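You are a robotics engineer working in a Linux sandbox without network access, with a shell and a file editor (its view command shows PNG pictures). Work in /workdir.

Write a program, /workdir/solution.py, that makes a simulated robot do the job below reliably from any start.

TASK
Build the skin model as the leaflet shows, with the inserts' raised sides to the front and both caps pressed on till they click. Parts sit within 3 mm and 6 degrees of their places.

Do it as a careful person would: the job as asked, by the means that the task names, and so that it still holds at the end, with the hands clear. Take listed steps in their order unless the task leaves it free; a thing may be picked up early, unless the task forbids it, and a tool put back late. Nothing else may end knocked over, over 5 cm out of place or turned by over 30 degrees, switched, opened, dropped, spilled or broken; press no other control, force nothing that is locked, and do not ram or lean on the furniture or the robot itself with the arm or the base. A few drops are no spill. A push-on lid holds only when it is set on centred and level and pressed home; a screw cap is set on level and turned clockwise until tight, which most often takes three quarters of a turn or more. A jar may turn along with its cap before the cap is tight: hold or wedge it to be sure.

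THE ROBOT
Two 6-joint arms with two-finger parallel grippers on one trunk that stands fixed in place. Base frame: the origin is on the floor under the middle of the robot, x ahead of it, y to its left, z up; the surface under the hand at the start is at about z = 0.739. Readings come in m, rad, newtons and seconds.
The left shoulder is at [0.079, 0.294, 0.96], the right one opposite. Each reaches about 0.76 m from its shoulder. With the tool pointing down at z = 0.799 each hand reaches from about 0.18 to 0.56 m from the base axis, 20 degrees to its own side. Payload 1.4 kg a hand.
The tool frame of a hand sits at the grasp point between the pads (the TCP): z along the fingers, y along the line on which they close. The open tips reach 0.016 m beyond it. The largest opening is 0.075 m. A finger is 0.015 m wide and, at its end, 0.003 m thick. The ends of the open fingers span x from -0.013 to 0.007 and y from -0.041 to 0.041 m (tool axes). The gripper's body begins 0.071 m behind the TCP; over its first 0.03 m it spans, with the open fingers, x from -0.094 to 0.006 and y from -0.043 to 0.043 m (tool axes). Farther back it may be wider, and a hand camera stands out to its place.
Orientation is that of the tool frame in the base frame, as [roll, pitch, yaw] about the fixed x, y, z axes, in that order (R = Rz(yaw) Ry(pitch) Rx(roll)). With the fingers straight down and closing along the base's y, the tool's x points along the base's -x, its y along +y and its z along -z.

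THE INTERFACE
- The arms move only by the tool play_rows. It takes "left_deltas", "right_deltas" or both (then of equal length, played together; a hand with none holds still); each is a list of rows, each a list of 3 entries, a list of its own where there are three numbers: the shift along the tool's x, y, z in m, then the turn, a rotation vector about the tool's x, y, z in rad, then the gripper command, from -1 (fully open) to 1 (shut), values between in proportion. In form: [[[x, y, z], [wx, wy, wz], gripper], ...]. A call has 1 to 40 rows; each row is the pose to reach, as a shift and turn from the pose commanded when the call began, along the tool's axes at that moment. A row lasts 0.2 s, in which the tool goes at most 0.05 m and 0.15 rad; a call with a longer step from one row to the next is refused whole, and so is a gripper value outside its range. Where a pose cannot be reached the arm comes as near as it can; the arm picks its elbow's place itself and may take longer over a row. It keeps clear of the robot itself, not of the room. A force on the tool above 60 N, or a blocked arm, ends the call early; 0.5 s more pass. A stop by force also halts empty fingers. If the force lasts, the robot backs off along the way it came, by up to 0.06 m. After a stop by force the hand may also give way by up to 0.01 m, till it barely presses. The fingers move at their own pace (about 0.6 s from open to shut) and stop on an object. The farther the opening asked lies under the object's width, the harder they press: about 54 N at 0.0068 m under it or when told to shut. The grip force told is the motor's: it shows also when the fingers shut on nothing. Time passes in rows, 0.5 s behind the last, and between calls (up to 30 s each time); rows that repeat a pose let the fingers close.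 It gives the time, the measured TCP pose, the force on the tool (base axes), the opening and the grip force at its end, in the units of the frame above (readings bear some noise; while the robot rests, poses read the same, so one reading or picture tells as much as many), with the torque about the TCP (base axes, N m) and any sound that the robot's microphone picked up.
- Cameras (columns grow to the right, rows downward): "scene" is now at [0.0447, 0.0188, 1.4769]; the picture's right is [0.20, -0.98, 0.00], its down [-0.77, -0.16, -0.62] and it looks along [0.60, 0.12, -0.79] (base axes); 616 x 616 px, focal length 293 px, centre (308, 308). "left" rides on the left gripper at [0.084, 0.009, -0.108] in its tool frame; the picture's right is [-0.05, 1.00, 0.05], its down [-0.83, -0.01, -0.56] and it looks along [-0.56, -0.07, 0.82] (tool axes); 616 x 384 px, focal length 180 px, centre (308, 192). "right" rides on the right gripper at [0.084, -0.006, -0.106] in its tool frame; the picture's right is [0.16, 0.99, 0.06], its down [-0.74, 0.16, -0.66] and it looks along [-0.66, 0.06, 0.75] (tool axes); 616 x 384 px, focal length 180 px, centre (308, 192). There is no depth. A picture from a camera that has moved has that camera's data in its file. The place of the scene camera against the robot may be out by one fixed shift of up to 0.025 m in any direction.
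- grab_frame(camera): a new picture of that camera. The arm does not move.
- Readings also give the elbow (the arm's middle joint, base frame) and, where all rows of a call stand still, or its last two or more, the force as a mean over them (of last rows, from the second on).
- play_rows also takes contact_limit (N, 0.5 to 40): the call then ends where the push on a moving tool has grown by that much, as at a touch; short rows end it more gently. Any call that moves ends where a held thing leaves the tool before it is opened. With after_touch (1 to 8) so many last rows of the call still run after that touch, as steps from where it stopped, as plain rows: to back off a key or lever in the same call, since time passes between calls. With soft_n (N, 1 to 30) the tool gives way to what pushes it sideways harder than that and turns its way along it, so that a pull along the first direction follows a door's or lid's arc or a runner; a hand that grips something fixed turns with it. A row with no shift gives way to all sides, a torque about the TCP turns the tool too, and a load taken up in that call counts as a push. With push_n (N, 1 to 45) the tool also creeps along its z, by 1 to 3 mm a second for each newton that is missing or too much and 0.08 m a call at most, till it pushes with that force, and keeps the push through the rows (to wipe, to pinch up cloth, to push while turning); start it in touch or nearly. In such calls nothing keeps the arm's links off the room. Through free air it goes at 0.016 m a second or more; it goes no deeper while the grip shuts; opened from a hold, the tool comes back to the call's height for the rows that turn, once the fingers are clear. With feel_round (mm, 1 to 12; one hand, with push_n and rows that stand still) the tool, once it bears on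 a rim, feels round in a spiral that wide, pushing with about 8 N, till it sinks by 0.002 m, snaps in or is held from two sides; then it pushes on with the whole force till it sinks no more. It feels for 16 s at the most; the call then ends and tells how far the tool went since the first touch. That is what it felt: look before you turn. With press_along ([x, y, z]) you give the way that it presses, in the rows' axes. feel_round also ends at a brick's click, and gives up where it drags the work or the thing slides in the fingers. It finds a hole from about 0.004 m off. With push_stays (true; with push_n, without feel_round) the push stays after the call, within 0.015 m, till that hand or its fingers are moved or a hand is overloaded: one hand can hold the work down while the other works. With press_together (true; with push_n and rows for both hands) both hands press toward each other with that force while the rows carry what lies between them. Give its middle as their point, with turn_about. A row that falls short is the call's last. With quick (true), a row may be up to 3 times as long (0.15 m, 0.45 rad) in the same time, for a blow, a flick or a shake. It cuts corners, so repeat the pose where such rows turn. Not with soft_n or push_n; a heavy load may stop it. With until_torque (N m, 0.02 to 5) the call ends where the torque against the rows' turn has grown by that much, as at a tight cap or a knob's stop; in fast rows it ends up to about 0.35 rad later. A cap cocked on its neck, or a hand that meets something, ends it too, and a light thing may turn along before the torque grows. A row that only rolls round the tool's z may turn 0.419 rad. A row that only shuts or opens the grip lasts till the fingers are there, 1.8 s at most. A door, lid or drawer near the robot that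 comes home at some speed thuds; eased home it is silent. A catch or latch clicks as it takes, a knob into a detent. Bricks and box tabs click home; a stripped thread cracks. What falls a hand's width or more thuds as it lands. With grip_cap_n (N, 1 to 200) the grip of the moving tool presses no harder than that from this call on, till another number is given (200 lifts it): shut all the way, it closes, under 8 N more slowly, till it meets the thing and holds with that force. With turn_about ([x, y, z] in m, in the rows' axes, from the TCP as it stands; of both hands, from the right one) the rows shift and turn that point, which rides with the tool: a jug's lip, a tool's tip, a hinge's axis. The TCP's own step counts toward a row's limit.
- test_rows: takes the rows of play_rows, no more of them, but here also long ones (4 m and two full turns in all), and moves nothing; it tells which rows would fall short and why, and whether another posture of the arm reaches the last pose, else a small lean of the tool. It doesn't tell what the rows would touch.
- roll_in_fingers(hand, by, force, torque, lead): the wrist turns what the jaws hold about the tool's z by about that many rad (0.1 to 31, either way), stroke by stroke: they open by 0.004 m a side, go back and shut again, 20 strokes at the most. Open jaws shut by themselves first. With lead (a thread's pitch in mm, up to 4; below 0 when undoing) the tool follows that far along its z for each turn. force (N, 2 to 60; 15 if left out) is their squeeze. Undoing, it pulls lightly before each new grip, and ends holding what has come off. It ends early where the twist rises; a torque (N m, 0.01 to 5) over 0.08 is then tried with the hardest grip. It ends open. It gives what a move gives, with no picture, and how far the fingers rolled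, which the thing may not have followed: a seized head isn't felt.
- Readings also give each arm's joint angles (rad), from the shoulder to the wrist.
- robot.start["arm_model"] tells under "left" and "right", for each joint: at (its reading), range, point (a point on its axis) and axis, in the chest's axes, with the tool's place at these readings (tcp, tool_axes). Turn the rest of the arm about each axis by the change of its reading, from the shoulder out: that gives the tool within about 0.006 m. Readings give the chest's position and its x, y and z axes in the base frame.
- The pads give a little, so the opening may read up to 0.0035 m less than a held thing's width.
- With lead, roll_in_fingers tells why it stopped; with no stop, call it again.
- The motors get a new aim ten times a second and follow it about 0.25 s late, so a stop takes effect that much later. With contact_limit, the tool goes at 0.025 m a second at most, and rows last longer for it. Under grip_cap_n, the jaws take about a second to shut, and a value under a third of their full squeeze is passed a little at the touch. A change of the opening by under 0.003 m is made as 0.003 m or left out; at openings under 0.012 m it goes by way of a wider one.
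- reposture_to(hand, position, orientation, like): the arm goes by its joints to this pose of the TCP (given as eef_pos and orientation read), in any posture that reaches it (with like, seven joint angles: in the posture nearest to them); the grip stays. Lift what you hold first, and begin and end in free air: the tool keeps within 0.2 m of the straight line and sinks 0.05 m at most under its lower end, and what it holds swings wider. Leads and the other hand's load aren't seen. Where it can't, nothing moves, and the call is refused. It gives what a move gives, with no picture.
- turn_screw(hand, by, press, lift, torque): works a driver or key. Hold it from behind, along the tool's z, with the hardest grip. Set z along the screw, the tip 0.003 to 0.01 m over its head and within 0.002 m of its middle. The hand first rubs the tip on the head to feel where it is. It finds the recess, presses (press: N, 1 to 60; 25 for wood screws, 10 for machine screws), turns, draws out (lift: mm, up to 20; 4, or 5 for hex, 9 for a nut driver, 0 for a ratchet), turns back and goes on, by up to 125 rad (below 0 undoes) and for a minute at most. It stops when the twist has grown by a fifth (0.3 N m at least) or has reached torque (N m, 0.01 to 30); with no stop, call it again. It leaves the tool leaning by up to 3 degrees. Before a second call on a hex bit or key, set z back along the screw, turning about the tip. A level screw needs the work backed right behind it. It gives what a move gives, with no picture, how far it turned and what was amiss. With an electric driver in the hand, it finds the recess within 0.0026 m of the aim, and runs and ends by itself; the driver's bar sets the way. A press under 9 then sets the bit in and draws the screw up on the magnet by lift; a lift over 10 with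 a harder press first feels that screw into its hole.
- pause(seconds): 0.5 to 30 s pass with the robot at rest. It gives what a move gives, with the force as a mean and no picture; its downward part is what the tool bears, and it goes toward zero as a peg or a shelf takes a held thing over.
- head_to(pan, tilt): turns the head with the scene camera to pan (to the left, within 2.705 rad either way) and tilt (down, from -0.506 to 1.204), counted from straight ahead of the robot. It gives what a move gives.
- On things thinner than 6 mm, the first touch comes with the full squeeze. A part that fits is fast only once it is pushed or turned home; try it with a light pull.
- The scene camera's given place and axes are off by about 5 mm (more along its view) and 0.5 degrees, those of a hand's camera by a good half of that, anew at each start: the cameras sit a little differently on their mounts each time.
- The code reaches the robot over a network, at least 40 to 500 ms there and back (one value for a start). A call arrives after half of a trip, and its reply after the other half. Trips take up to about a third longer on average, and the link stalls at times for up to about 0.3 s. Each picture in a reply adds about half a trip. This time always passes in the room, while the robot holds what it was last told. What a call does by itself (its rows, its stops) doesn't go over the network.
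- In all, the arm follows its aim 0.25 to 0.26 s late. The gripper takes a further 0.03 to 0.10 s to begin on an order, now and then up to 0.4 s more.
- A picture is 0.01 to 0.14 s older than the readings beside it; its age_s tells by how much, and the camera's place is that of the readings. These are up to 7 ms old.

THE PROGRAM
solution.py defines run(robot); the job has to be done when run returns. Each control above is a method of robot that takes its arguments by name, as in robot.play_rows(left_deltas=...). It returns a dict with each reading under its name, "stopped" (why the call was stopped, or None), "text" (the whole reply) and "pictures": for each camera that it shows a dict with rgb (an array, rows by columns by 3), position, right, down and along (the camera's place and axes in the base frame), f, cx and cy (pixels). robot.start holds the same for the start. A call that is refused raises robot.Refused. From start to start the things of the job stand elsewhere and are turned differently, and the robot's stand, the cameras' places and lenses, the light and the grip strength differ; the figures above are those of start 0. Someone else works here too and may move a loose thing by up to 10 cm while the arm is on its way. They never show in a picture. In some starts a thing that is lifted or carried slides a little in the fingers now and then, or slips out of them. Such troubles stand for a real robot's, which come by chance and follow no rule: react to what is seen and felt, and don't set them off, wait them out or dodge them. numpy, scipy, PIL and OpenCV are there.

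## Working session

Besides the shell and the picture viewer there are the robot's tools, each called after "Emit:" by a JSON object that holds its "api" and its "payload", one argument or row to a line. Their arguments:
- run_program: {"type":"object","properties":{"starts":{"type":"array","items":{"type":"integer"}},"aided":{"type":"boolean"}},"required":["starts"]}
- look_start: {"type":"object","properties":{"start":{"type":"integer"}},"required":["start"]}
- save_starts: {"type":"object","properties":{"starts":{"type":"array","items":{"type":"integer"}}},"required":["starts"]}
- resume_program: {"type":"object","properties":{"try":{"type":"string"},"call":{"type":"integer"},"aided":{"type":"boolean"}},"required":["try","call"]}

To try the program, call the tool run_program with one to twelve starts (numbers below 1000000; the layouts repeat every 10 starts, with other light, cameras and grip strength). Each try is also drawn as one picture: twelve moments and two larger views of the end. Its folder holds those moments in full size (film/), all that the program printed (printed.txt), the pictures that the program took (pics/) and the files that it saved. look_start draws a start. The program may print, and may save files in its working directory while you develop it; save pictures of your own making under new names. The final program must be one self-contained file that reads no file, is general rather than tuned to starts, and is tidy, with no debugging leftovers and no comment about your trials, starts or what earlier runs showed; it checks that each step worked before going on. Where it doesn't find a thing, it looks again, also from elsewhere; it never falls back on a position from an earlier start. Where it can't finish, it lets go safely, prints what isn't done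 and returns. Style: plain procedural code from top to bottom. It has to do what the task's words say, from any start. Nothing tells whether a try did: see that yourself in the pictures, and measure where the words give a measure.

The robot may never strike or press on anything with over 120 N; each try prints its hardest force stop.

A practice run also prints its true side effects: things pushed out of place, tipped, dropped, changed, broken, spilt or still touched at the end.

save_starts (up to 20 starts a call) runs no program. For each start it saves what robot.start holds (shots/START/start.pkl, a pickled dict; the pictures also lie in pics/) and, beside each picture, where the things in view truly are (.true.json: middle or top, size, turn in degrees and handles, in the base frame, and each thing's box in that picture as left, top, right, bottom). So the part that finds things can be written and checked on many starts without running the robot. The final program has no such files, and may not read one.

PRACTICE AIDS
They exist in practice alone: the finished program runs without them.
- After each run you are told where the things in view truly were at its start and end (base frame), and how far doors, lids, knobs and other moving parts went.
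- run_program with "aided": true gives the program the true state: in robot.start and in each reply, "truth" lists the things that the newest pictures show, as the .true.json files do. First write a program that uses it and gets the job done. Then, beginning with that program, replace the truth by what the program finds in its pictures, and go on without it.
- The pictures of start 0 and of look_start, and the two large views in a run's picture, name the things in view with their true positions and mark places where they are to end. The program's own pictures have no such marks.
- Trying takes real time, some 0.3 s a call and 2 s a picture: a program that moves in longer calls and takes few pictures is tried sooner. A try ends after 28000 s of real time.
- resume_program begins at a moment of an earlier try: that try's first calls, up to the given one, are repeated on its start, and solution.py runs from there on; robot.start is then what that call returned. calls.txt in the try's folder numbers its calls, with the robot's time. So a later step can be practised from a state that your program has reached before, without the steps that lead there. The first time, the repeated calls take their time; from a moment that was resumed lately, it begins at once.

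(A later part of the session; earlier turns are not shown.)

View /workdir/tmp/a.png

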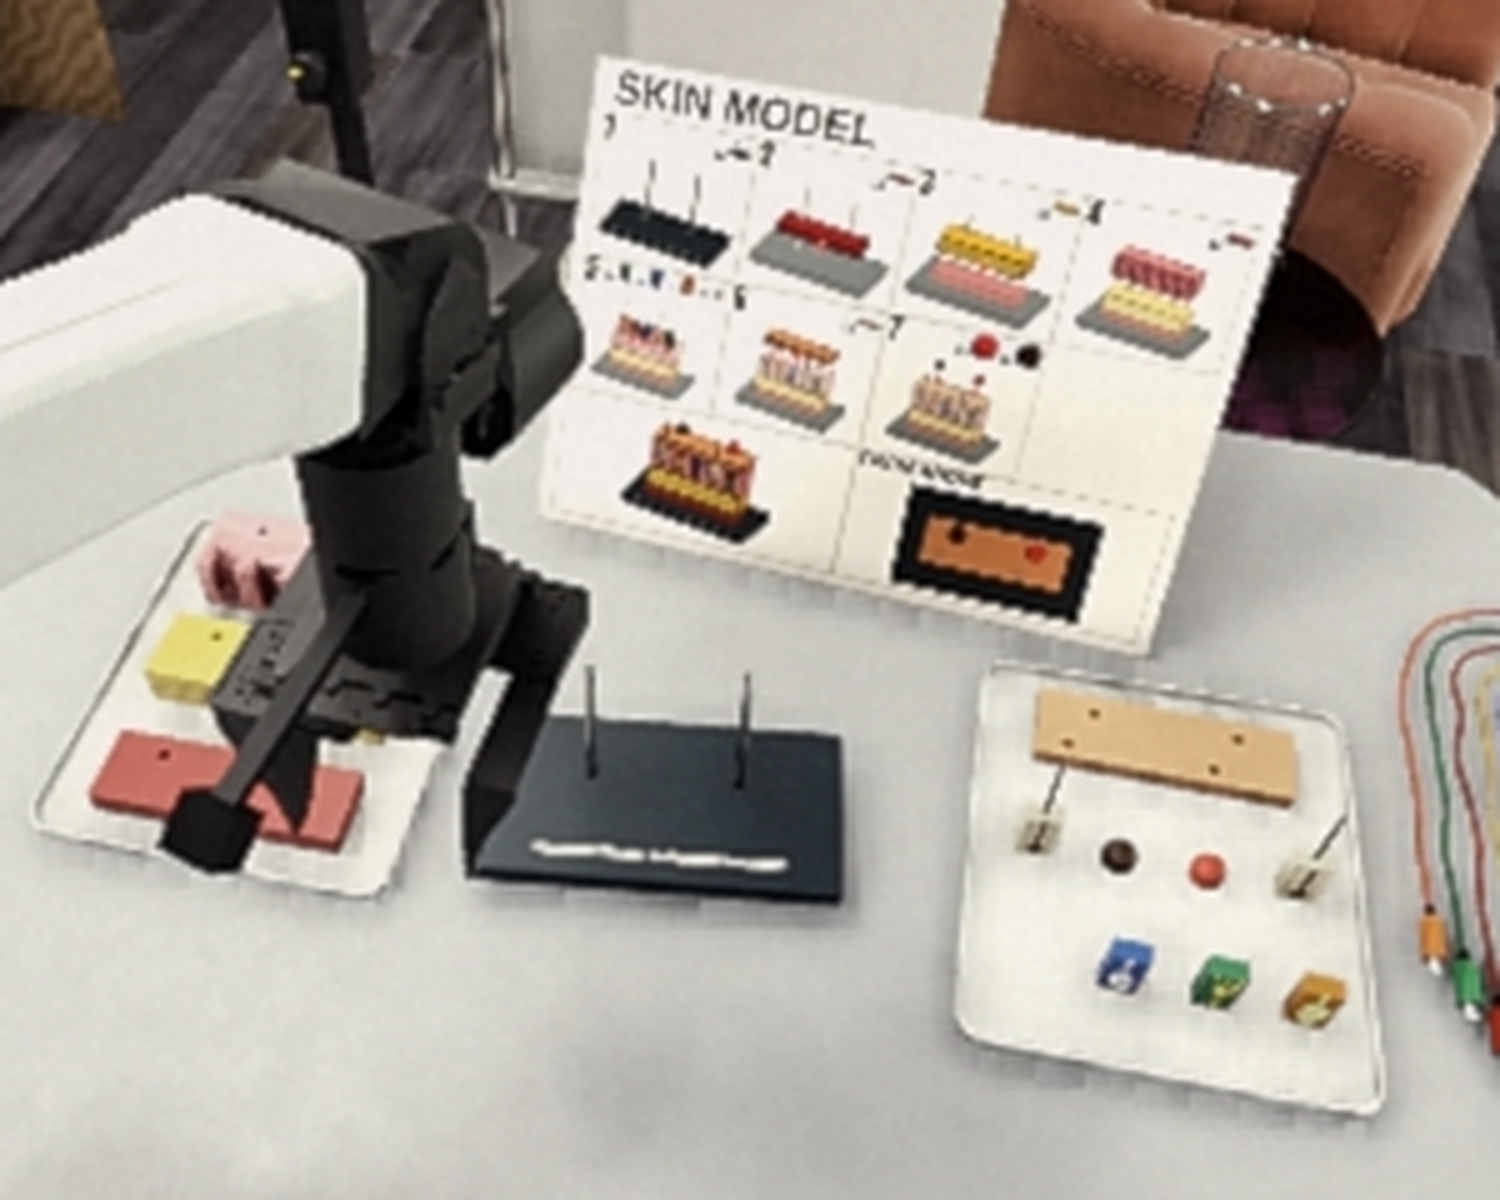

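```bash
cd /workdir; python3 -c "
from PIL import Image
import json, numpy as np
W=Image.new('RGB',(4*500,3*400))
for s in range(12):
    im=Image.open(f'shots/{s}/pics/000_scene.png')
    W.paste(im.crop((140,150,540,470)).resize((500,400),Image.LANCZOS),((s%4)*500,(s//4)*400))
W.save('tmp/a.png')
"
python3 -c "
import pickle, numpy as np
from scipy.spatial.transform import Rotation as R
np.set_printoptions(precision=4,suppress=True,linewidth=200)
for s in range(20):
    d=pickle.load(open(f'shots/{s}/start.pkl','rb'))
    o=[s,d['pictures']['scene']['f'],d['head pan, tilt']]
    for h in ['left','right']:
        Rm=R.from_euler('xyz',d[h+'_orientation']).as_matrix(); p=np.array(d[h+'_eef_pos']); c=d['pictures'][h]
        o+=[p,Rm.T@(c['position']-p),(Rm.T@c['along']).round(2),c['f']]
    print(*o)
"
```

```text
0 292.7 [0.204, 0.908] [0.3426 0.1981 0.9626] [ 0.0847  0.0079 -0.1066] [-0.56 -0.07  0.82] 179.9 [ 0.2716 -0.4539  0.9968] [ 0.0833 -0.0076 -0.1074] [-0.66  0.06  0.75] 179.8
1 289.2 [0.084, 0.864] [0.3191 0.1027 0.9705] [ 0.0836  0.0027 -0.1091] [-0.67 -0.06  0.74] 169.0 [ 0.2459 -0.4822  0.9947] [ 0.0818 -0.0087 -0.1103] [-0.56 -0.    0.83] 174.5
2 276.8 [0.136, 1.028] [0.3041 0.1408 0.9587] [ 0.0843  0.011  -0.1046] [-0.58 -0.09  0.81] 158.9 [ 0.263  -0.4655  0.9572] [ 0.0844 -0.0122 -0.1086] [-0.56  0.04  0.83] 162.6
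3 312.9 [0.058, 1.08] [0.3109 0.1177 0.9641] [ 0.0799  0.0016 -0.1055] [-0.66 -0.1   0.75] 160.7 [ 0.2454 -0.4824  1.0202] [ 0.0781 -0.0138 -0.1092] [-0.54  0.1   0.83] 154.5
4 284.8 [0.264, 0.955] [0.3041 0.1358 0.9705] [ 0.0794  0.0036 -0.1045] [-0.6  -0.06  0.8 ] 168.4 [ 0.2742 -0.4507  0.9686] [ 0.0803 -0.0067 -0.1107] [-0.66  0.12  0.74] 184.3
5 307.0 [0.175, 0.949] [0.3016 0.1376 0.9721] [ 0.0872  0.0103 -0.108 ] [-0.6  -0.11  0.79] 148.0 [ 0.2647 -0.4628  0.9702] [ 0.0797 -0.0088 -0.1093] [-0.64  0.04  0.77] 149.8
6 243.4 [0.29, 0.759] [0.347  0.1871 0.9643] [ 0.0854  0.0093 -0.1057] [-0.64 -0.03  0.77] 155.3 [ 0.2794 -0.4383  1.0062] [ 0.0866 -0.0085 -0.1112] [-0.6   0.06  0.8 ] 163.2
7 255.9 [0.236, 0.998] [0.3039 0.1404 0.9585] [ 0.0818  0.0087 -0.107 ] [-0.66 -0.1   0.75] 147.1 [ 0.2735 -0.4465  0.9764] [ 0.0801 -0.009  -0.1102] [-0.65  0.04  0.76] 161.8
8 288.1 [-0.007, 0.942] [0.2761 0.4432 0.9863] [ 0.0809  0.0048 -0.1074] [-0.66 -0.11  0.75] 161.7 [ 0.2496 -0.4838  0.9586] [ 0.0799 -0.0137 -0.1075] [-0.55  0.11  0.83] 177.8
9 310.0 [0.099, 1.051] [0.258  0.0865 0.998 ] [ 0.0876  0.0078 -0.1074] [-0.61 -0.03  0.79] 158.4 [ 0.2621 -0.4671  0.9843] [ 0.0846 -0.0089 -0.1074] [-0.55  0.01  0.83] 169.8
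10 281.0 [0.099, 0.998] [0.2537 0.0984 1.0246] [ 0.0854  0.0104 -0.1046] [-0.55 -0.09  0.83] 180.3 [ 0.2722 -0.4551  0.9918] [ 0.084  -0.0036 -0.1117] [-0.57  0.12  0.82] 154.2
11 243.6 [0.044, 0.871] [0.3225 0.0905 0.9704] [ 0.0785  0.0109 -0.1082] [-0.67 -0.05  0.74] 176.5 [ 0.3327 -0.2111  0.994 ] [ 0.0835 -0.0138 -0.1097] [-0.64  0.04  0.76] 151.4
12 232.1 [0.042, 0.768] [0.3523 0.1819 0.9593] [ 0.088   0.0083 -0.1069] [-0.65 -0.06  0.76] 161.1 [ 0.2639 -0.4646  0.9569] [ 0.0787 -0.0133 -0.1085] [-0.56  0.1   0.82] 168.0
13 244.1 [0.068, 1.002] [0.3079 0.1269 0.9924] [ 0.0825  0.0048 -0.1074] [-0.57 -0.02  0.82] 162.9 [ 0.2465 -0.4875  0.9613] [ 0.0847 -0.0127 -0.1071] [-0.63  0.1   0.77] 151.1
14 241.8 [0.154, 0.857] [0.3328 0.2119 0.9701] [ 0.0817  0.0043 -0.1069] [-0.6  -0.08  0.79] 183.4 [ 0.2745 -0.4513  0.9686] [ 0.0839 -0.0152 -0.1072] [-0.65  0.01  0.76] 154.1
15 240.2 [0.201, 0.871] [0.2991 0.1441 0.9919] [ 0.0885  0.0081 -0.1105] [-0.65 -0.12  0.75] 162.7 [ 0.265  -0.4629  0.9698] [ 0.0805 -0.0114 -0.1098] [-0.59 -0.    0.81] 171.3
16 270.2 [0.131, 0.939] [0.3037 0.1363 0.9887] [ 0.0855  0.0096 -0.1052] [-0.66 -0.12  0.74] 149.6 [ 0.2793 -0.4383  0.964 ] [ 0.0833 -0.0116 -0.1094] [-0.6   0.1   0.79] 158.0
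17 254.2 [0.134, 1.042] [0.3764 0.2027 0.958 ] [ 0.0797  0.008  -0.1064] [-0.62 -0.06  0.78] 175.4 [ 0.2734 -0.447   0.9569] [ 0.0815 -0.0088 -0.1068] [-0.54  0.09  0.84] 174.2
18 239.4 [0.0, 0.812] [0.322  0.0901 0.9605] [ 0.0875  0.0096 -0.1097] [-0.67 -0.08  0.74] 154.3 [ 0.3045 -0.5445  0.9607] [ 0.0803 -0.0094 -0.1071] [-0.56  0.    0.83] 148.7
19 260.1 [0.091, 0.801] [0.3062 0.132  0.9548] [ 0.081   0.009  -0.1083] [-0.66 -0.12  0.74] 147.8 [ 0.3237 -0.5266  0.9553] [ 0.0818 -0.0057 -0.1083] [-0.63  0.02  0.78] 162.9
```

View /workdir/tmp/a.png

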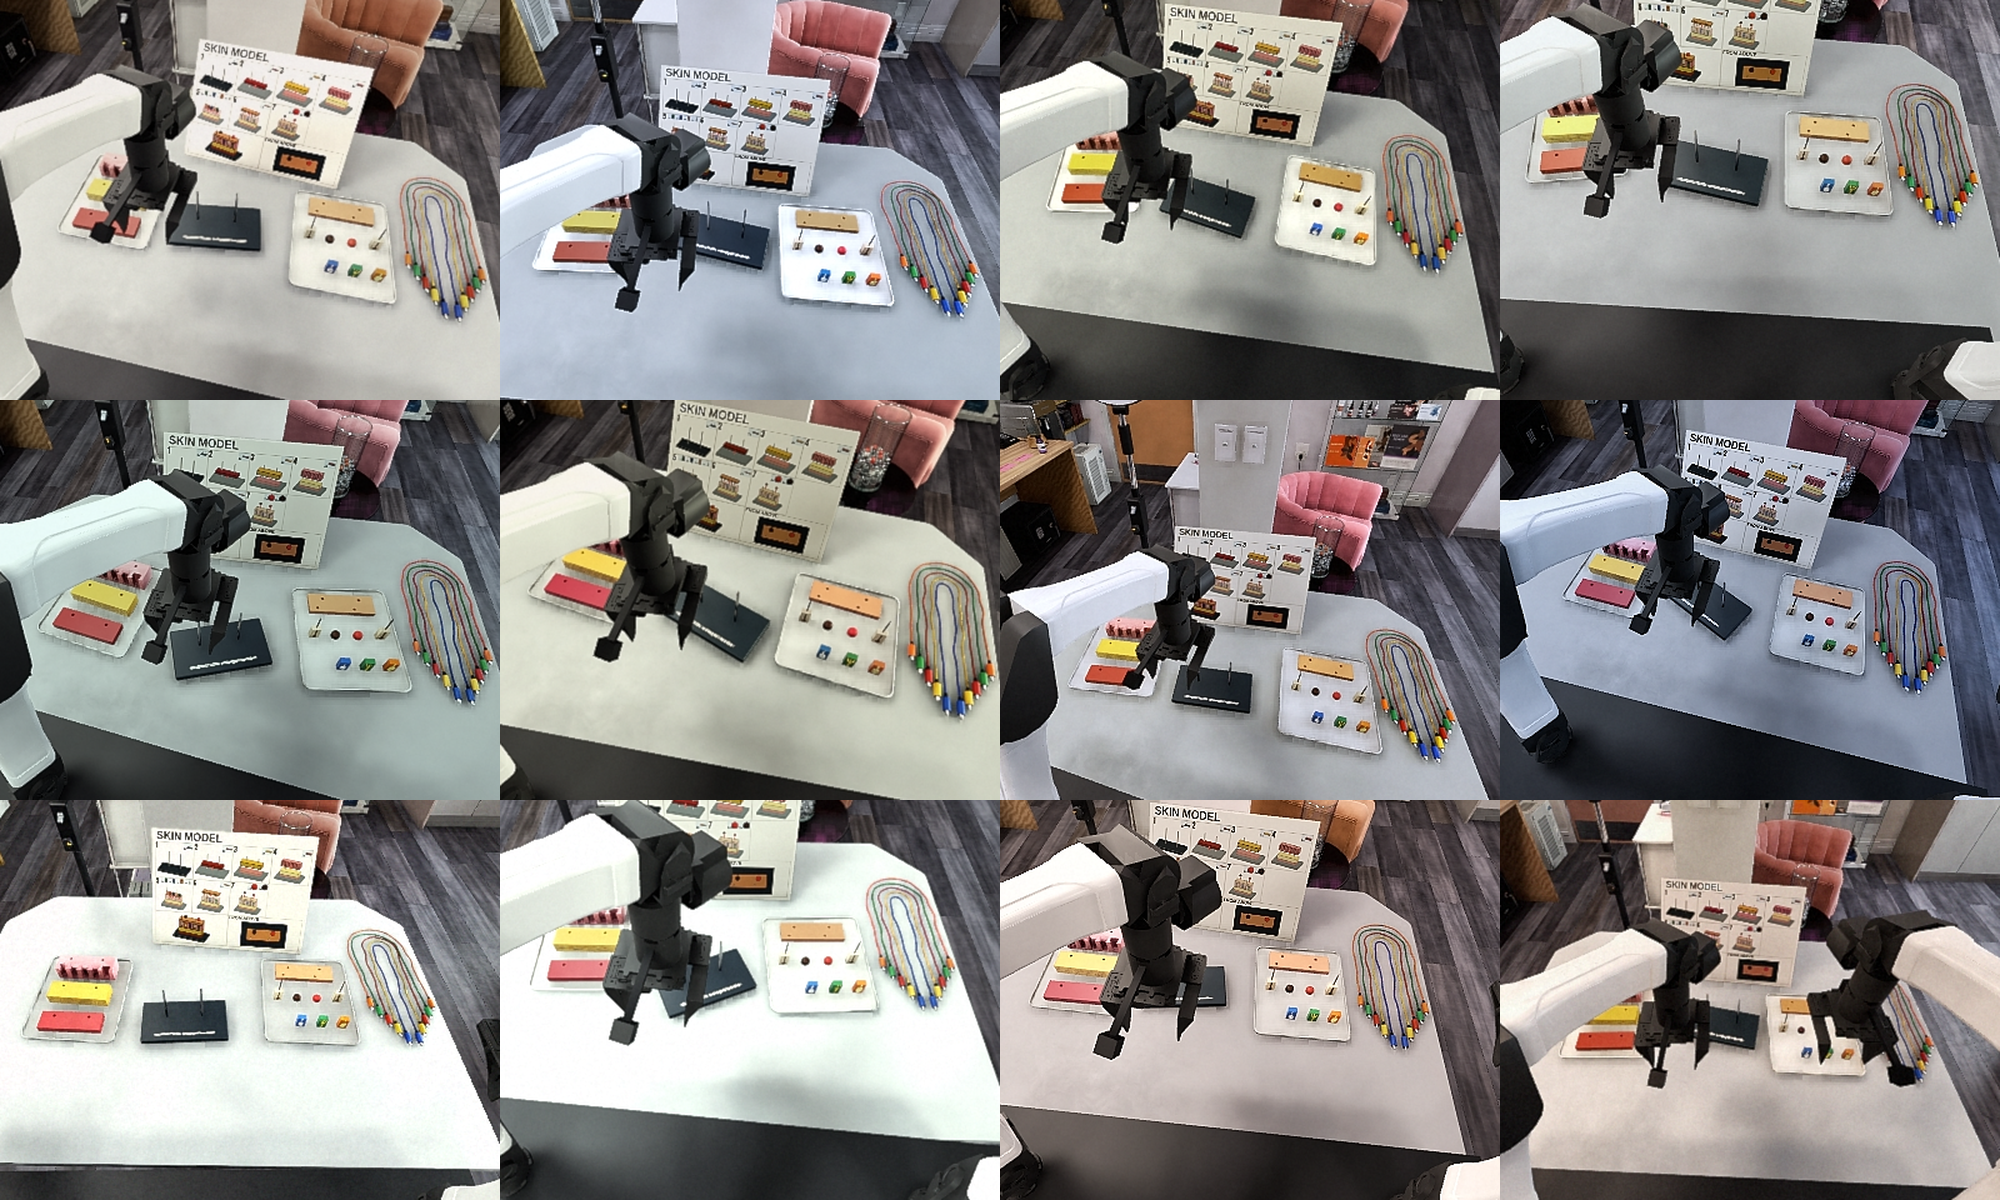

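```bash
cd /workdir; mkdir -p dev; cat > dev/exbase.py <<'EOF'
import numpy as np, pickle, time
from scipy.spatial.transform import Rotation as Rot
np.set_printoptions(precision=4, suppress=True, linewidth=200)
DOWN = np.diag([-1., 1., -1.])
S = {}
LOG = []
def rz(a): return Rot.from_euler('z', a).as_matrix()
def ry(a): return Rot.from_euler('y', a).as_matrix()
def rx(a): return Rot.from_euler('x', a).as_matrix()
def ori(yaw=0, pitch=0):
    return rz(np.radians(yaw)) @ ry(-np.radians(pitch)) @ DOWN
def pose(r, h):
    return np.array(r[h + '_eef_pos']), Rot.from_euler('xyz', r[h + '_orientation']).as_matrix()
def init(robot):
    S['robot'] = robot; S['r'] = dict(robot.start)
    for h in ('left', 'right'):
        S[h] = pose(robot.start, h); S[h + 'g'] = -1
def move(h, p, R, g=None, v=0.03, w=0.12, hold=1, **kw):
    p0, R0 = S[h]
    if g is not None: S[h + 'g'] = g
    d = R0.T @ (np.array(p) - p0); rv = Rot.from_matrix(R0.T @ R).as_rotvec()
    n = int(max(1, np.ceil(np.linalg.norm(d) / v), np.ceil(np.linalg.norm(rv) / w)))
    rows = [[(d * min(1, i / n)).tolist(), (rv * min(1, i / n)).tolist(), S[h + 'g']] for i in range(1, n + 1 + hold)]
    r = S['robot'].play_rows(**{h + '_deltas': rows}, **kw)
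    S[h] = (np.array(p, float), R); S['r'].update(r)
    pm, Rm = pose(r, h)
    print(h, 'cmd', np.array(p), 'err mm', (pm - p) * 1000, 'deg', np.degrees(Rot.from_matrix(Rm @ R.T).as_rotvec()), r['stopped'], r[h + '_wrist_force'], list(r.get('pictures', {})), r['time_s'])
    LOG.append(('move', h, S[h], r))
    return r
def grab(c, tag=''):
    r = S['robot'].grab_frame(camera=c)
    LOG.append(('grab', c, tag, r, {k: v for k, v in S['r'].items() if k != 'pictures'}))
    return r
def save():
    pickle.dump(LOG, open('log.pkl', 'wb'))
EOF
cat > dev/ex1.py <<'EOF'
def run(robot):
    init(robot)
    try:
        r = move('left', [0.27, 0.45, 1.0], ori())
        print(r['text']); print(r.keys())
        r = grab('scene', 'over'); print(r['text']); print(r.keys()); print(r.get('truth'))
        r = move('left', [0.5, 0.15, 1.0], ori(0, 30)); grab('left', 'leaf0')
        r = move('left', [0.66, 0.15, 0.98], ori(0, 20)); grab('left', 'leaf1')
        r = move('left', [0.68, 0.10, 0.92], ori(0, 45)); grab('left', 'leaf2')
        r = move('left', [0.68, 0.12, 0.97], ori(0, 55)); grab('left', 'leaf3')
        r = move('left', [0.6, 0.37, 0.95], ori(0, 20))
        r = move('left', [0.64, 0.367, 0.83], ori(0, 20)); grab('left', 'derm1')
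        r = move('left', [0.66, 0.367, 0.815], ori(0, 40)); grab('left', 'derm2')
        r = move('left', [0.56, 0.367, 0.82], ori(0, 0)); grab('left', 'fat')
        r = move('left', [0.48, 0.367, 0.81], ori(0, 0)); grab('left', 'muscle')
        r = move('left', [0.48, 0.367, 0.93], ori(0, 0))
        r = move('left', [0.52, 0.113, 0.93], ori(7, 0)); grab('left', 'stand1')
        r = move('left', [0.52, 0.113, 0.90], ori(7, 20)); grab('left', 'stand2')
        r = move('left', [0.3, 0.4, 1.0], ori(0, 0))
        r = move('right', [0.47, -0.2, 0.92], ori(0, 0)); grab('right', 'ins0')
        r = move('right', [0.47, -0.2, 0.82], ori(0, 0)); grab('right', 'ins1')
        r = move('right', [0.49, -0.2, 0.815], ori(0, 40)); grab('right', 'ins2')
        r = move('right', [0.49, -0.18, 0.87], ori(0, 20))
        r = move('right', [0.56, -0.18, 0.86], ori(0, 20)); grab('right', 'caps')
        r = move('right', [0.64, -0.18, 0.86], ori(0, 20)); grab('right', 'epi')
        grab('scene', 'end')
    finally:
        save()
EOF
cat dev/exbase.py dev/ex1.py > solution.py
```

```text
(no output)
```

Emit:
{"api": "run_program", "payload": {
  "starts": [0],
  "aided": true
}}

```text
start 0: the program ran to its end; ended at 43 s after 37 calls; force stops 0; side effects: none; picture: runs/003_start0/film.png
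truly, at the start (base frame, m): skin model stand middle [0.517, 0.113, 0.803], turned -83.0 degrees; muscle layer middle [0.471, 0.369, 0.752], turned -90.0 degrees; fat layer middle [0.555, 0.368, 0.757], turned -92.0 degrees; dermis layer middle [0.64, 0.367, 0.763], turned -90.0 degrees; epidermis layer middle [0.625, -0.178, 0.75], turned -91.0 degrees; hair follicle insert middle [0.54, -0.104, 0.782], turned -86.0 degrees; oil gland insert middle [0.461, -0.254, 0.761], turned -93.0 degrees; sweat gland insert middle [0.461, -0.154, 0.761], turned -93.0 degrees; hair follicle insert middle [0.541, -0.253, 0.782], turned -91.0 degrees; nerve ending insert middle [0.461, -0.205, 0.761], turned -92.0 degrees; mole cap middle [0.54, -0.154, 0.751], turned -90.0 degrees; pimple cap middle [0.541, -0.204, 0.751], turned -90.0 degrees; blue plug middle [0.42, -0.415, 0.745], turned 82.0 degrees; blue plug middle [0.421, -0.389, 0.745], turned 83.0 degrees; yellow plug middle [0.445, -0.432, 0.745], turned -71.0 degrees; yellow plug middle [0.447, -0.373, 0.745], turned 84.0 degrees
truly, at the end (base frame, m): skin model stand middle [0.517, 0.113, 0.803], turned -83.0 degrees; muscle layer middle [0.471, 0.369, 0.752], turned -90.0 degrees; fat layer middle [0.555, 0.368, 0.757], turned -92.0 degrees; dermis layer middle [0.64, 0.367, 0.763], turned -90.0 degrees; epidermis layer middle [0.625, -0.178, 0.75], turned -91.0 degrees; hair follicle insert middle [0.54, -0.104, 0.782], turned -86.0 degrees; oil gland insert middle [0.461, -0.254, 0.761], turned -93.0 degrees; sweat gland insert middle [0.461, -0.154, 0.761], turned -93.0 degrees; hair follicle insert middle [0.541, -0.253, 0.782], turned -91.0 degrees; nerve ending insert middle [0.461, -0.205, 0.761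], turned -92.0 degrees; mole cap middle [0.54, -0.154, 0.751], turned -90.0 degrees; pimple cap middle [0.541, -0.204, 0.751], turned -90.0 degrees; insert tray middle [0.54, -0.179, 0.745], turned -90.0 degrees; orange plug middle [0.524, -0.328, 0.745], turned 84.0 degrees; green plug middle [0.498, -0.343, 0.745], turned -88.0 degrees; blue lead middle [0.589, -0.407, 0.741]
_top_z': [0.739, 0.752]}, {'name': 'yellow plug', 'centre': [0.445, -0.432, 0.745], 'size': [0.013, 0.013, 0.045], 'yaw': -71.0, 'tilt': 90, 'foot_top_z': [0.739, 0.752]}, {'name': 'yellow plug', 'centre': [0.447, -0.373, 0.745], 'size': [0.013, 0.013, 0.045], 'yaw': 84.0, 'tilt': 90, 'foot_top_z': [0.739, 0.752]}]
left cmd [0.5  0.15 1.  ] err mm [-3.2  2.4  1.1] deg [-0.0202 -0.023  -0.1029] None [-0.8, 0.0, -0.5] [] 6.3
left cmd [0.66 0.15 0.98] err mm [-96.9   1.1  11.5] deg [ 0.2962 -6.1841  0.1491] None [-3.5, -0.1, -0.5] [] 7.7
left cmd [0.68 0.1  0.92] err mm [-90.1   2.6   7.1] deg [ 0.0269 -4.9046  0.1162] None [4.5, -2.3, -0.2] [] 9.6
left cmd [0.68 0.12 0.97] err mm [-95.9  -2.6   6.8] deg [-0.2535 -5.3902 -0.2106] None [1.5, -0.9, -0.8] [] 11.0
left cmd [0.6  0.37 0.95] err mm [-93.3  -1.2   7. ] deg [ 0.2964 -6.5851  0.1607] None [-4.7, -0.7, -1.0] [] 13.8
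left cmd [0.64  0.367 0.83 ] err mm [-83.8   1.5   9.4] deg [ 0.0177 -5.8978 -0.2497] None [-6.3, -0.7, 0.8] [] 15.6
left cmd [0.66  0.367 0.815] err mm [-79.7  -0.3   4.2] deg [ 0.1375 -5.0922 -0.181 ] None [3.0, 0.1, -2.2] [] 17.2
left cmd [0.56  0.367 0.82 ] err mm [-78.7  -0.2   4.9] deg [-0.2005 -6.4746  0.0795] None [-5.3, -1.7, -0.4] [] 19.4
left cmd [0.48  0.367 0.81 ] err mm [-77.4  -1.9  -9.5] deg [-0.316  -5.3287  0.0763] None [2.6, 0.5, -0.9] [] 21.0
left cmd [0.48  0.367 0.93 ] err mm [-91.   -3.1 -12.2] deg [-0.3161 -5.2142  0.0766] None [1.3, -0.6, -0.7] [] 22.8
left cmd [0.52  0.113 0.93 ] err mm [-89.5  -1.6  -2.3] deg [-0.4334 -6.2841 -0.3831] None [-4.9, 3.2, -2.4] [] 25.4
left cmd [0.52  0.113 0.9  ] err mm [-86.1  -0.3  -6.9] deg [-0.0318 -5.1388 -0.081 ] None [3.4, -0.9, -0.1] [] 27.0
left cmd [0.3 0.4 1. ] err mm [-98.8  -0.8 -29.7] deg [-0.2046 -5.5004  0.0134] None [0.3, -0.6, -1.7] [] 30.6
right cmd [ 0.47 -0.2   0.92] err mm [0.5 0.  2.5] deg [ 0.3203 -0.5158 -0.0325] None [-8.7, -1.1, -1.3] [] 33.8
right cmd [ 0.47 -0.2   0.82] err mm [2.9 0.4 5.8] deg [ 0.3199 -0.6878 -0.0893] None [0.1, -1.5, 1.0] [] 35.7
right cmd [ 0.49  -0.2    0.815] err mm [-1.2 -0.4 -4.6] deg [ 0.1629  0.8088 -0.4757] None [1.9, 0.6, -0.5] [] 37.9
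right cmd [ 0.49 -0.18  0.87] err mm [ 0.2 -2.6  1. ] deg [-0.0859 -0.2826 -0.1227] None [-2.3, -1.8, -0.5] [] 39.5
right cmd [ 0.56 -0.18  0.86] err mm [0.2 0.8 4.2] deg [ 0.1374 -0.6842 -0.2688] None [-5.6, -2.0, -0.1] [] 40.9
right cmd [ 0.64 -0.18  0.86] err mm [-33.8   1.6   7.1] deg [ 0.2412 -1.4867 -0.2845] None [-7.0, -1.7, 0.6] [] 42.2
```

```bash
cd /workdir; ls runs/003_start0 runs/003_start0/pics; head -c 3000 runs/003_start0/printed.txt; echo; head -8 runs/003_start0/calls.txt | cut -c1-300; python3 -c "
import pickle
L=pickle.load(open('runs/003_start0/log.pkl','rb'))
print(L[4][3]['text'])
print(L[-3][3]['text'])
"
```

```text
runs/003_start0:
calls.txt
film
film.png
log.pkl
pics
printed.txt
solution.py

runs/003_start0/pics:
000_left.json
000_left.png
000_right.json
000_right.png
000_scene.json
000_scene.png
002_scene.json
002_scene.png
004_left.json
004_left.png
007_left.json
007_left.png
009_left.json
009_left.png
011_left.json
011_left.png
015_left.json
015_left.png
017_left.json
017_left.png
020_left.json
020_left.png
022_left.json
022_left.png
026_left.json
026_left.png
028_left.json
028_left.png
032_right.json
032_right.png
035_right.json
035_right.png
037_right.json
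037_right.png
041_right.json
041_right.png
043_right.json
043_right.png
044_scene.json
044_scene.png
left cmd [0.27 0.45 1.  ] err mm [ 0.   0.4 -0.1] deg [ 0.4926 -0.1135  0.2636] None [-1.4, -1.2, -1.6] [] 2.6
time_s: 2.6
left_eef_pos: [0.27, 0.4504, 0.9999]
left_orientation: [3.133, 0.002, -3.137]
left_wrist_force: [-1.4, -1.2, -1.6]
left_ft_torque: [0.06, 0.04, 0.04]
left_gripper_width: 0.0751
left_grasp_force: 0.1
left_joint angles: [-0.532, 0.084, 0.0, 1.658, 1.393, 1.578, -0.527]
left_elbow: [0.0962, 0.3211, 1.223]
right_eef_pos: [0.2719, -0.4537, 0.9968]
right_orientation: [-3.13, -0.003, 3.14]
right_wrist_force: [0.7, 0.6, 0.6]
right_ft_torque: [0.02, 0.02, 0.05]
right_gripper_width: 0.0751
right_grasp_force: 0.1
right_joint angles: [-0.534, 0.098, 0.0, 1.656, 1.384, 1.583, -0.534]
right_elbow: [0.099, -0.3231, 1.2229]
left joints allow a turn about the tool's z of: [1.571, -2.793]
chest position: [0.0, -0.0, 0.9599]
chest axes: [[1.0, 0.0, 0.0], [0.0, 1.0, 0.0], [0.0, 0.0, 1.0]]
head pan, tilt: [0.204, 0.908]
dict_keys(['stopped', 'text', 'time_s', 'left_eef_pos', 'left_orientation', 'left_wrist_force', 'left_ft_torque', 'left_gripper_width', 'left_grasp_force', 'left_joint angles', 'left_elbow', 'right_eef_pos', 'right_orientation', 'right_wrist_force', 'right_ft_torque', 'right_gripper_width', 'right_grasp_force', 'right_joint angles', 'right_elbow', "left joints allow a turn about the tool's z of", 'chest position', 'chest axes', 'head pan, tilt', 'truth', 'pictures'])
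taken
dict_keys(['stopped', 'text', 'taken', 'truth', 'pictures'])
[{'name': 'skin model stand', 'centre': [0.517, 0.113, 0.803], 'size': [0.213, 0.116, 0.128], 'yaw': -83.0, 'tilt': 0, 'foot_top_z': [0.739, 0.867]}, {'name': 'muscle layer', 'centre': [0.471, 0.369, 0.752], 'size': [0.155, 0.05, 0.017], 'yaw': -90.0, 'tilt': 0, 'foot_top_z': [0.743, 0.76]}, {'name': 'fat layer', 'centre': [0.555, 0.368, 0.757], 'size': [0.155, 0.05, 0.029], 'yaw': -92.0, 'tilt': 0, 'foot_top_z': [0.743, 0.772]}, {'name': 'dermis layer', 'centre': [0.64, 0.367, 0.763], 'size': [0.155, 0.05, 0.041], 'yaw': -90.0, 'tilt': 0, 'foot_top_z': [0.743, 0.783]}, {'name': 'epidermis layer', 'centre': [0.625, -0.178, 0.75], 'size': [0.155, 0.05, 0.014], 'yaw': -91.0, 'tilt': 0, 'foot_top_z': [0.743, 0.756]}, {'name': 'hair follicle insert', 'centre': [0.54, -0.104, 0.782], 'size': [0.021, 0.013, 0.079], 'yaw': -86.0, 'tilt': 0, 'foot_top_z': [0.743, 0.822]}, {'name': 'oil gland insert', 'centre': [0.461, -0.254, 0.761], 'size': [0.021, 0.013, 0.036], 'yaw': -93.0, 'tilt': 0, 'foot_top_z': [0.743, 0.779]}, {'name': 'sweat gland insert', 'centre': [0.461, -0.154, 0.761], 'size': [0.021, 0.013, 0.036], 'yaw': -93.0, 'tilt': 0, 'foot_top_z': [0.743, 0.779]}, {'name': 'hair follicle insert', 'centre': [0.541, -0.253, 0.782], 'size': [0.021, 0.013, 0.079], 'yaw': -91.0, 'tilt': 0, 'foot_top_z': [0.743, 0.822]}, {'name': 'nerve ending insert', 'centre': [0.461, -0.205, 0.761], 'size': [0.021, 0.013, 0.036], 'yaw': -92.0, 'tilt': 0, 'foot_top_z': [0.743, 0.779]}, {'name': 'mole cap', 'centre': [0.54, -0.
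1 2.6 s play_rows
2 2.7 s grab_frame
3 6.3 s play_rows
4 6.5 s grab_frame
5 7.7 s play_rows
6 7.9 s grab_frame
7 9.6 s play_rows
8 9.7 s grab_frame
time_s: 7.7
left_eef_pos: [0.5631, 0.1511, 0.9915]
left_orientation: [3.136, 0.457, 3.142]
left_wrist_force: [-3.5, -0.1, -0.5]
left_ft_torque: [0.0, -0.09, 0.03]
left_gripper_width: 0.0751
left_grasp_force: 0.0
left_joint angles: [0.309, 0.997, 0.0, 0.302, 1.407, 1.71, 0.279]
left_elbow: [0.2899, 0.2271, 1.103]
left hand out of reach, approached as far as the arm can: row 3 (row 3: the arm can't take that pose from this posture; short by 0.017 m and 0.017 rad)
right_eef_pos: [0.2718, -0.4539, 0.9968]
right_orientation: [-3.13, -0.003, 3.14]
right_wrist_force: [-0.5, 0.3, -0.1]
right_ft_torque: [0.0, 0.01, -0.02]
right_gripper_width: 0.0751
right_grasp_force: 0.1
right_joint angles: [-0.536, 0.098, 0.0, 1.656, 1.384, 1.583, -0.534]
right_elbow: [0.099, -0.3231, 1.2229]
left joints allow a turn about the tool's z of: [0.175, 0.0]
chest position: [0.0, -0.0, 0.9599]
chest axes: [[1.0, 0.0, 0.0], [0.0, 1.0, 0.0], [0.0, 0.0, 1.0]]
head pan, tilt: [0.204, 0.908]
time_s: 42.2
left_eef_pos: [0.2012, 0.3994, 0.9703]
left_orientation: [-3.14, 0.096, 3.142]
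left_wrist_force: [0.6, -0.3, -1.4]
left_ft_torque: [0.06, 0.02, 0.01]
left_gripper_width: 0.0751
left_grasp_force: 0.0
left_joint angles: [-0.532, -0.316, 0.0, 2.115, 1.26, 1.52, -0.531]
left_elbow: [0.007, 0.269, 1.211]
right_eef_pos: [0.6062, -0.1784, 0.8671]
right_orientation: [3.137, 0.375, 3.135]
right_wrist_force: [-7.0, -1.7, 0.6]
right_ft_torque: [0.01, -0.1, 0.0]
right_gripper_width: 0.0751
right_grasp_force: 0.0
right_joint angles: [0.225, 1.215, 0.0, 0.375, 1.185, 1.651, 0.218]
right_elbow: [0.3211, -0.2399, 1.0521]
right hand out of reach, approached as far as the arm can: row 2 (row 2: the arm can't take that pose from this posture; short by 0.011 m and 0.0 rad)
right joints allow a turn about the tool's z of: [0.175, -0.698]
chest position: [0.0, -0.0, 0.9599]
chest axes: [[1.0, 0.0, 0.0], [0.0, 1.0, 0.0], [0.0, 0.0, 1.0]]
head pan, tilt: [0.204, 0.908]
```

```bash
cd /workdir; cat > dev/show.py <<'EOF'
import sys
from PIL import Image
# usage: show.py out cols scale rot file[:x0,y0,x1,y1] ...
out, cols, sc, rot = sys.argv[1], int(sys.argv[2]), float(sys.argv[3]), int(sys.argv[4])
ims = []
for a in sys.argv[5:]:
    f, _, c = a.partition(':')
    im = Image.open(f).convert('RGB')
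    if c: im = im.crop(tuple(map(int, c.split(','))))
    im = im.resize((int(im.width * sc), int(im.height * sc)), Image.BICUBIC)
    if rot: im = im.rotate(rot, expand=True)
    ims.append(im)
w = max(i.width for i in ims); h = max(i.height for i in ims)
W = Image.new('RGB', (w * min(cols, len(ims)), h * ((len(ims) + cols - 1) // cols)))
for k, i in enumerate(ims): W.paste(i, (k % cols * w, k // cols * h))
W.save(out)
EOF
P=runs/003_start0/pics; python3 dev/show.py tmp/a.png 2 1.5 180 $P/009_left.png $P/017_left.png $P/028_left.png $P/035_right.png $P/037_right.png $P/043_right.png
```

```text
(no output)
```

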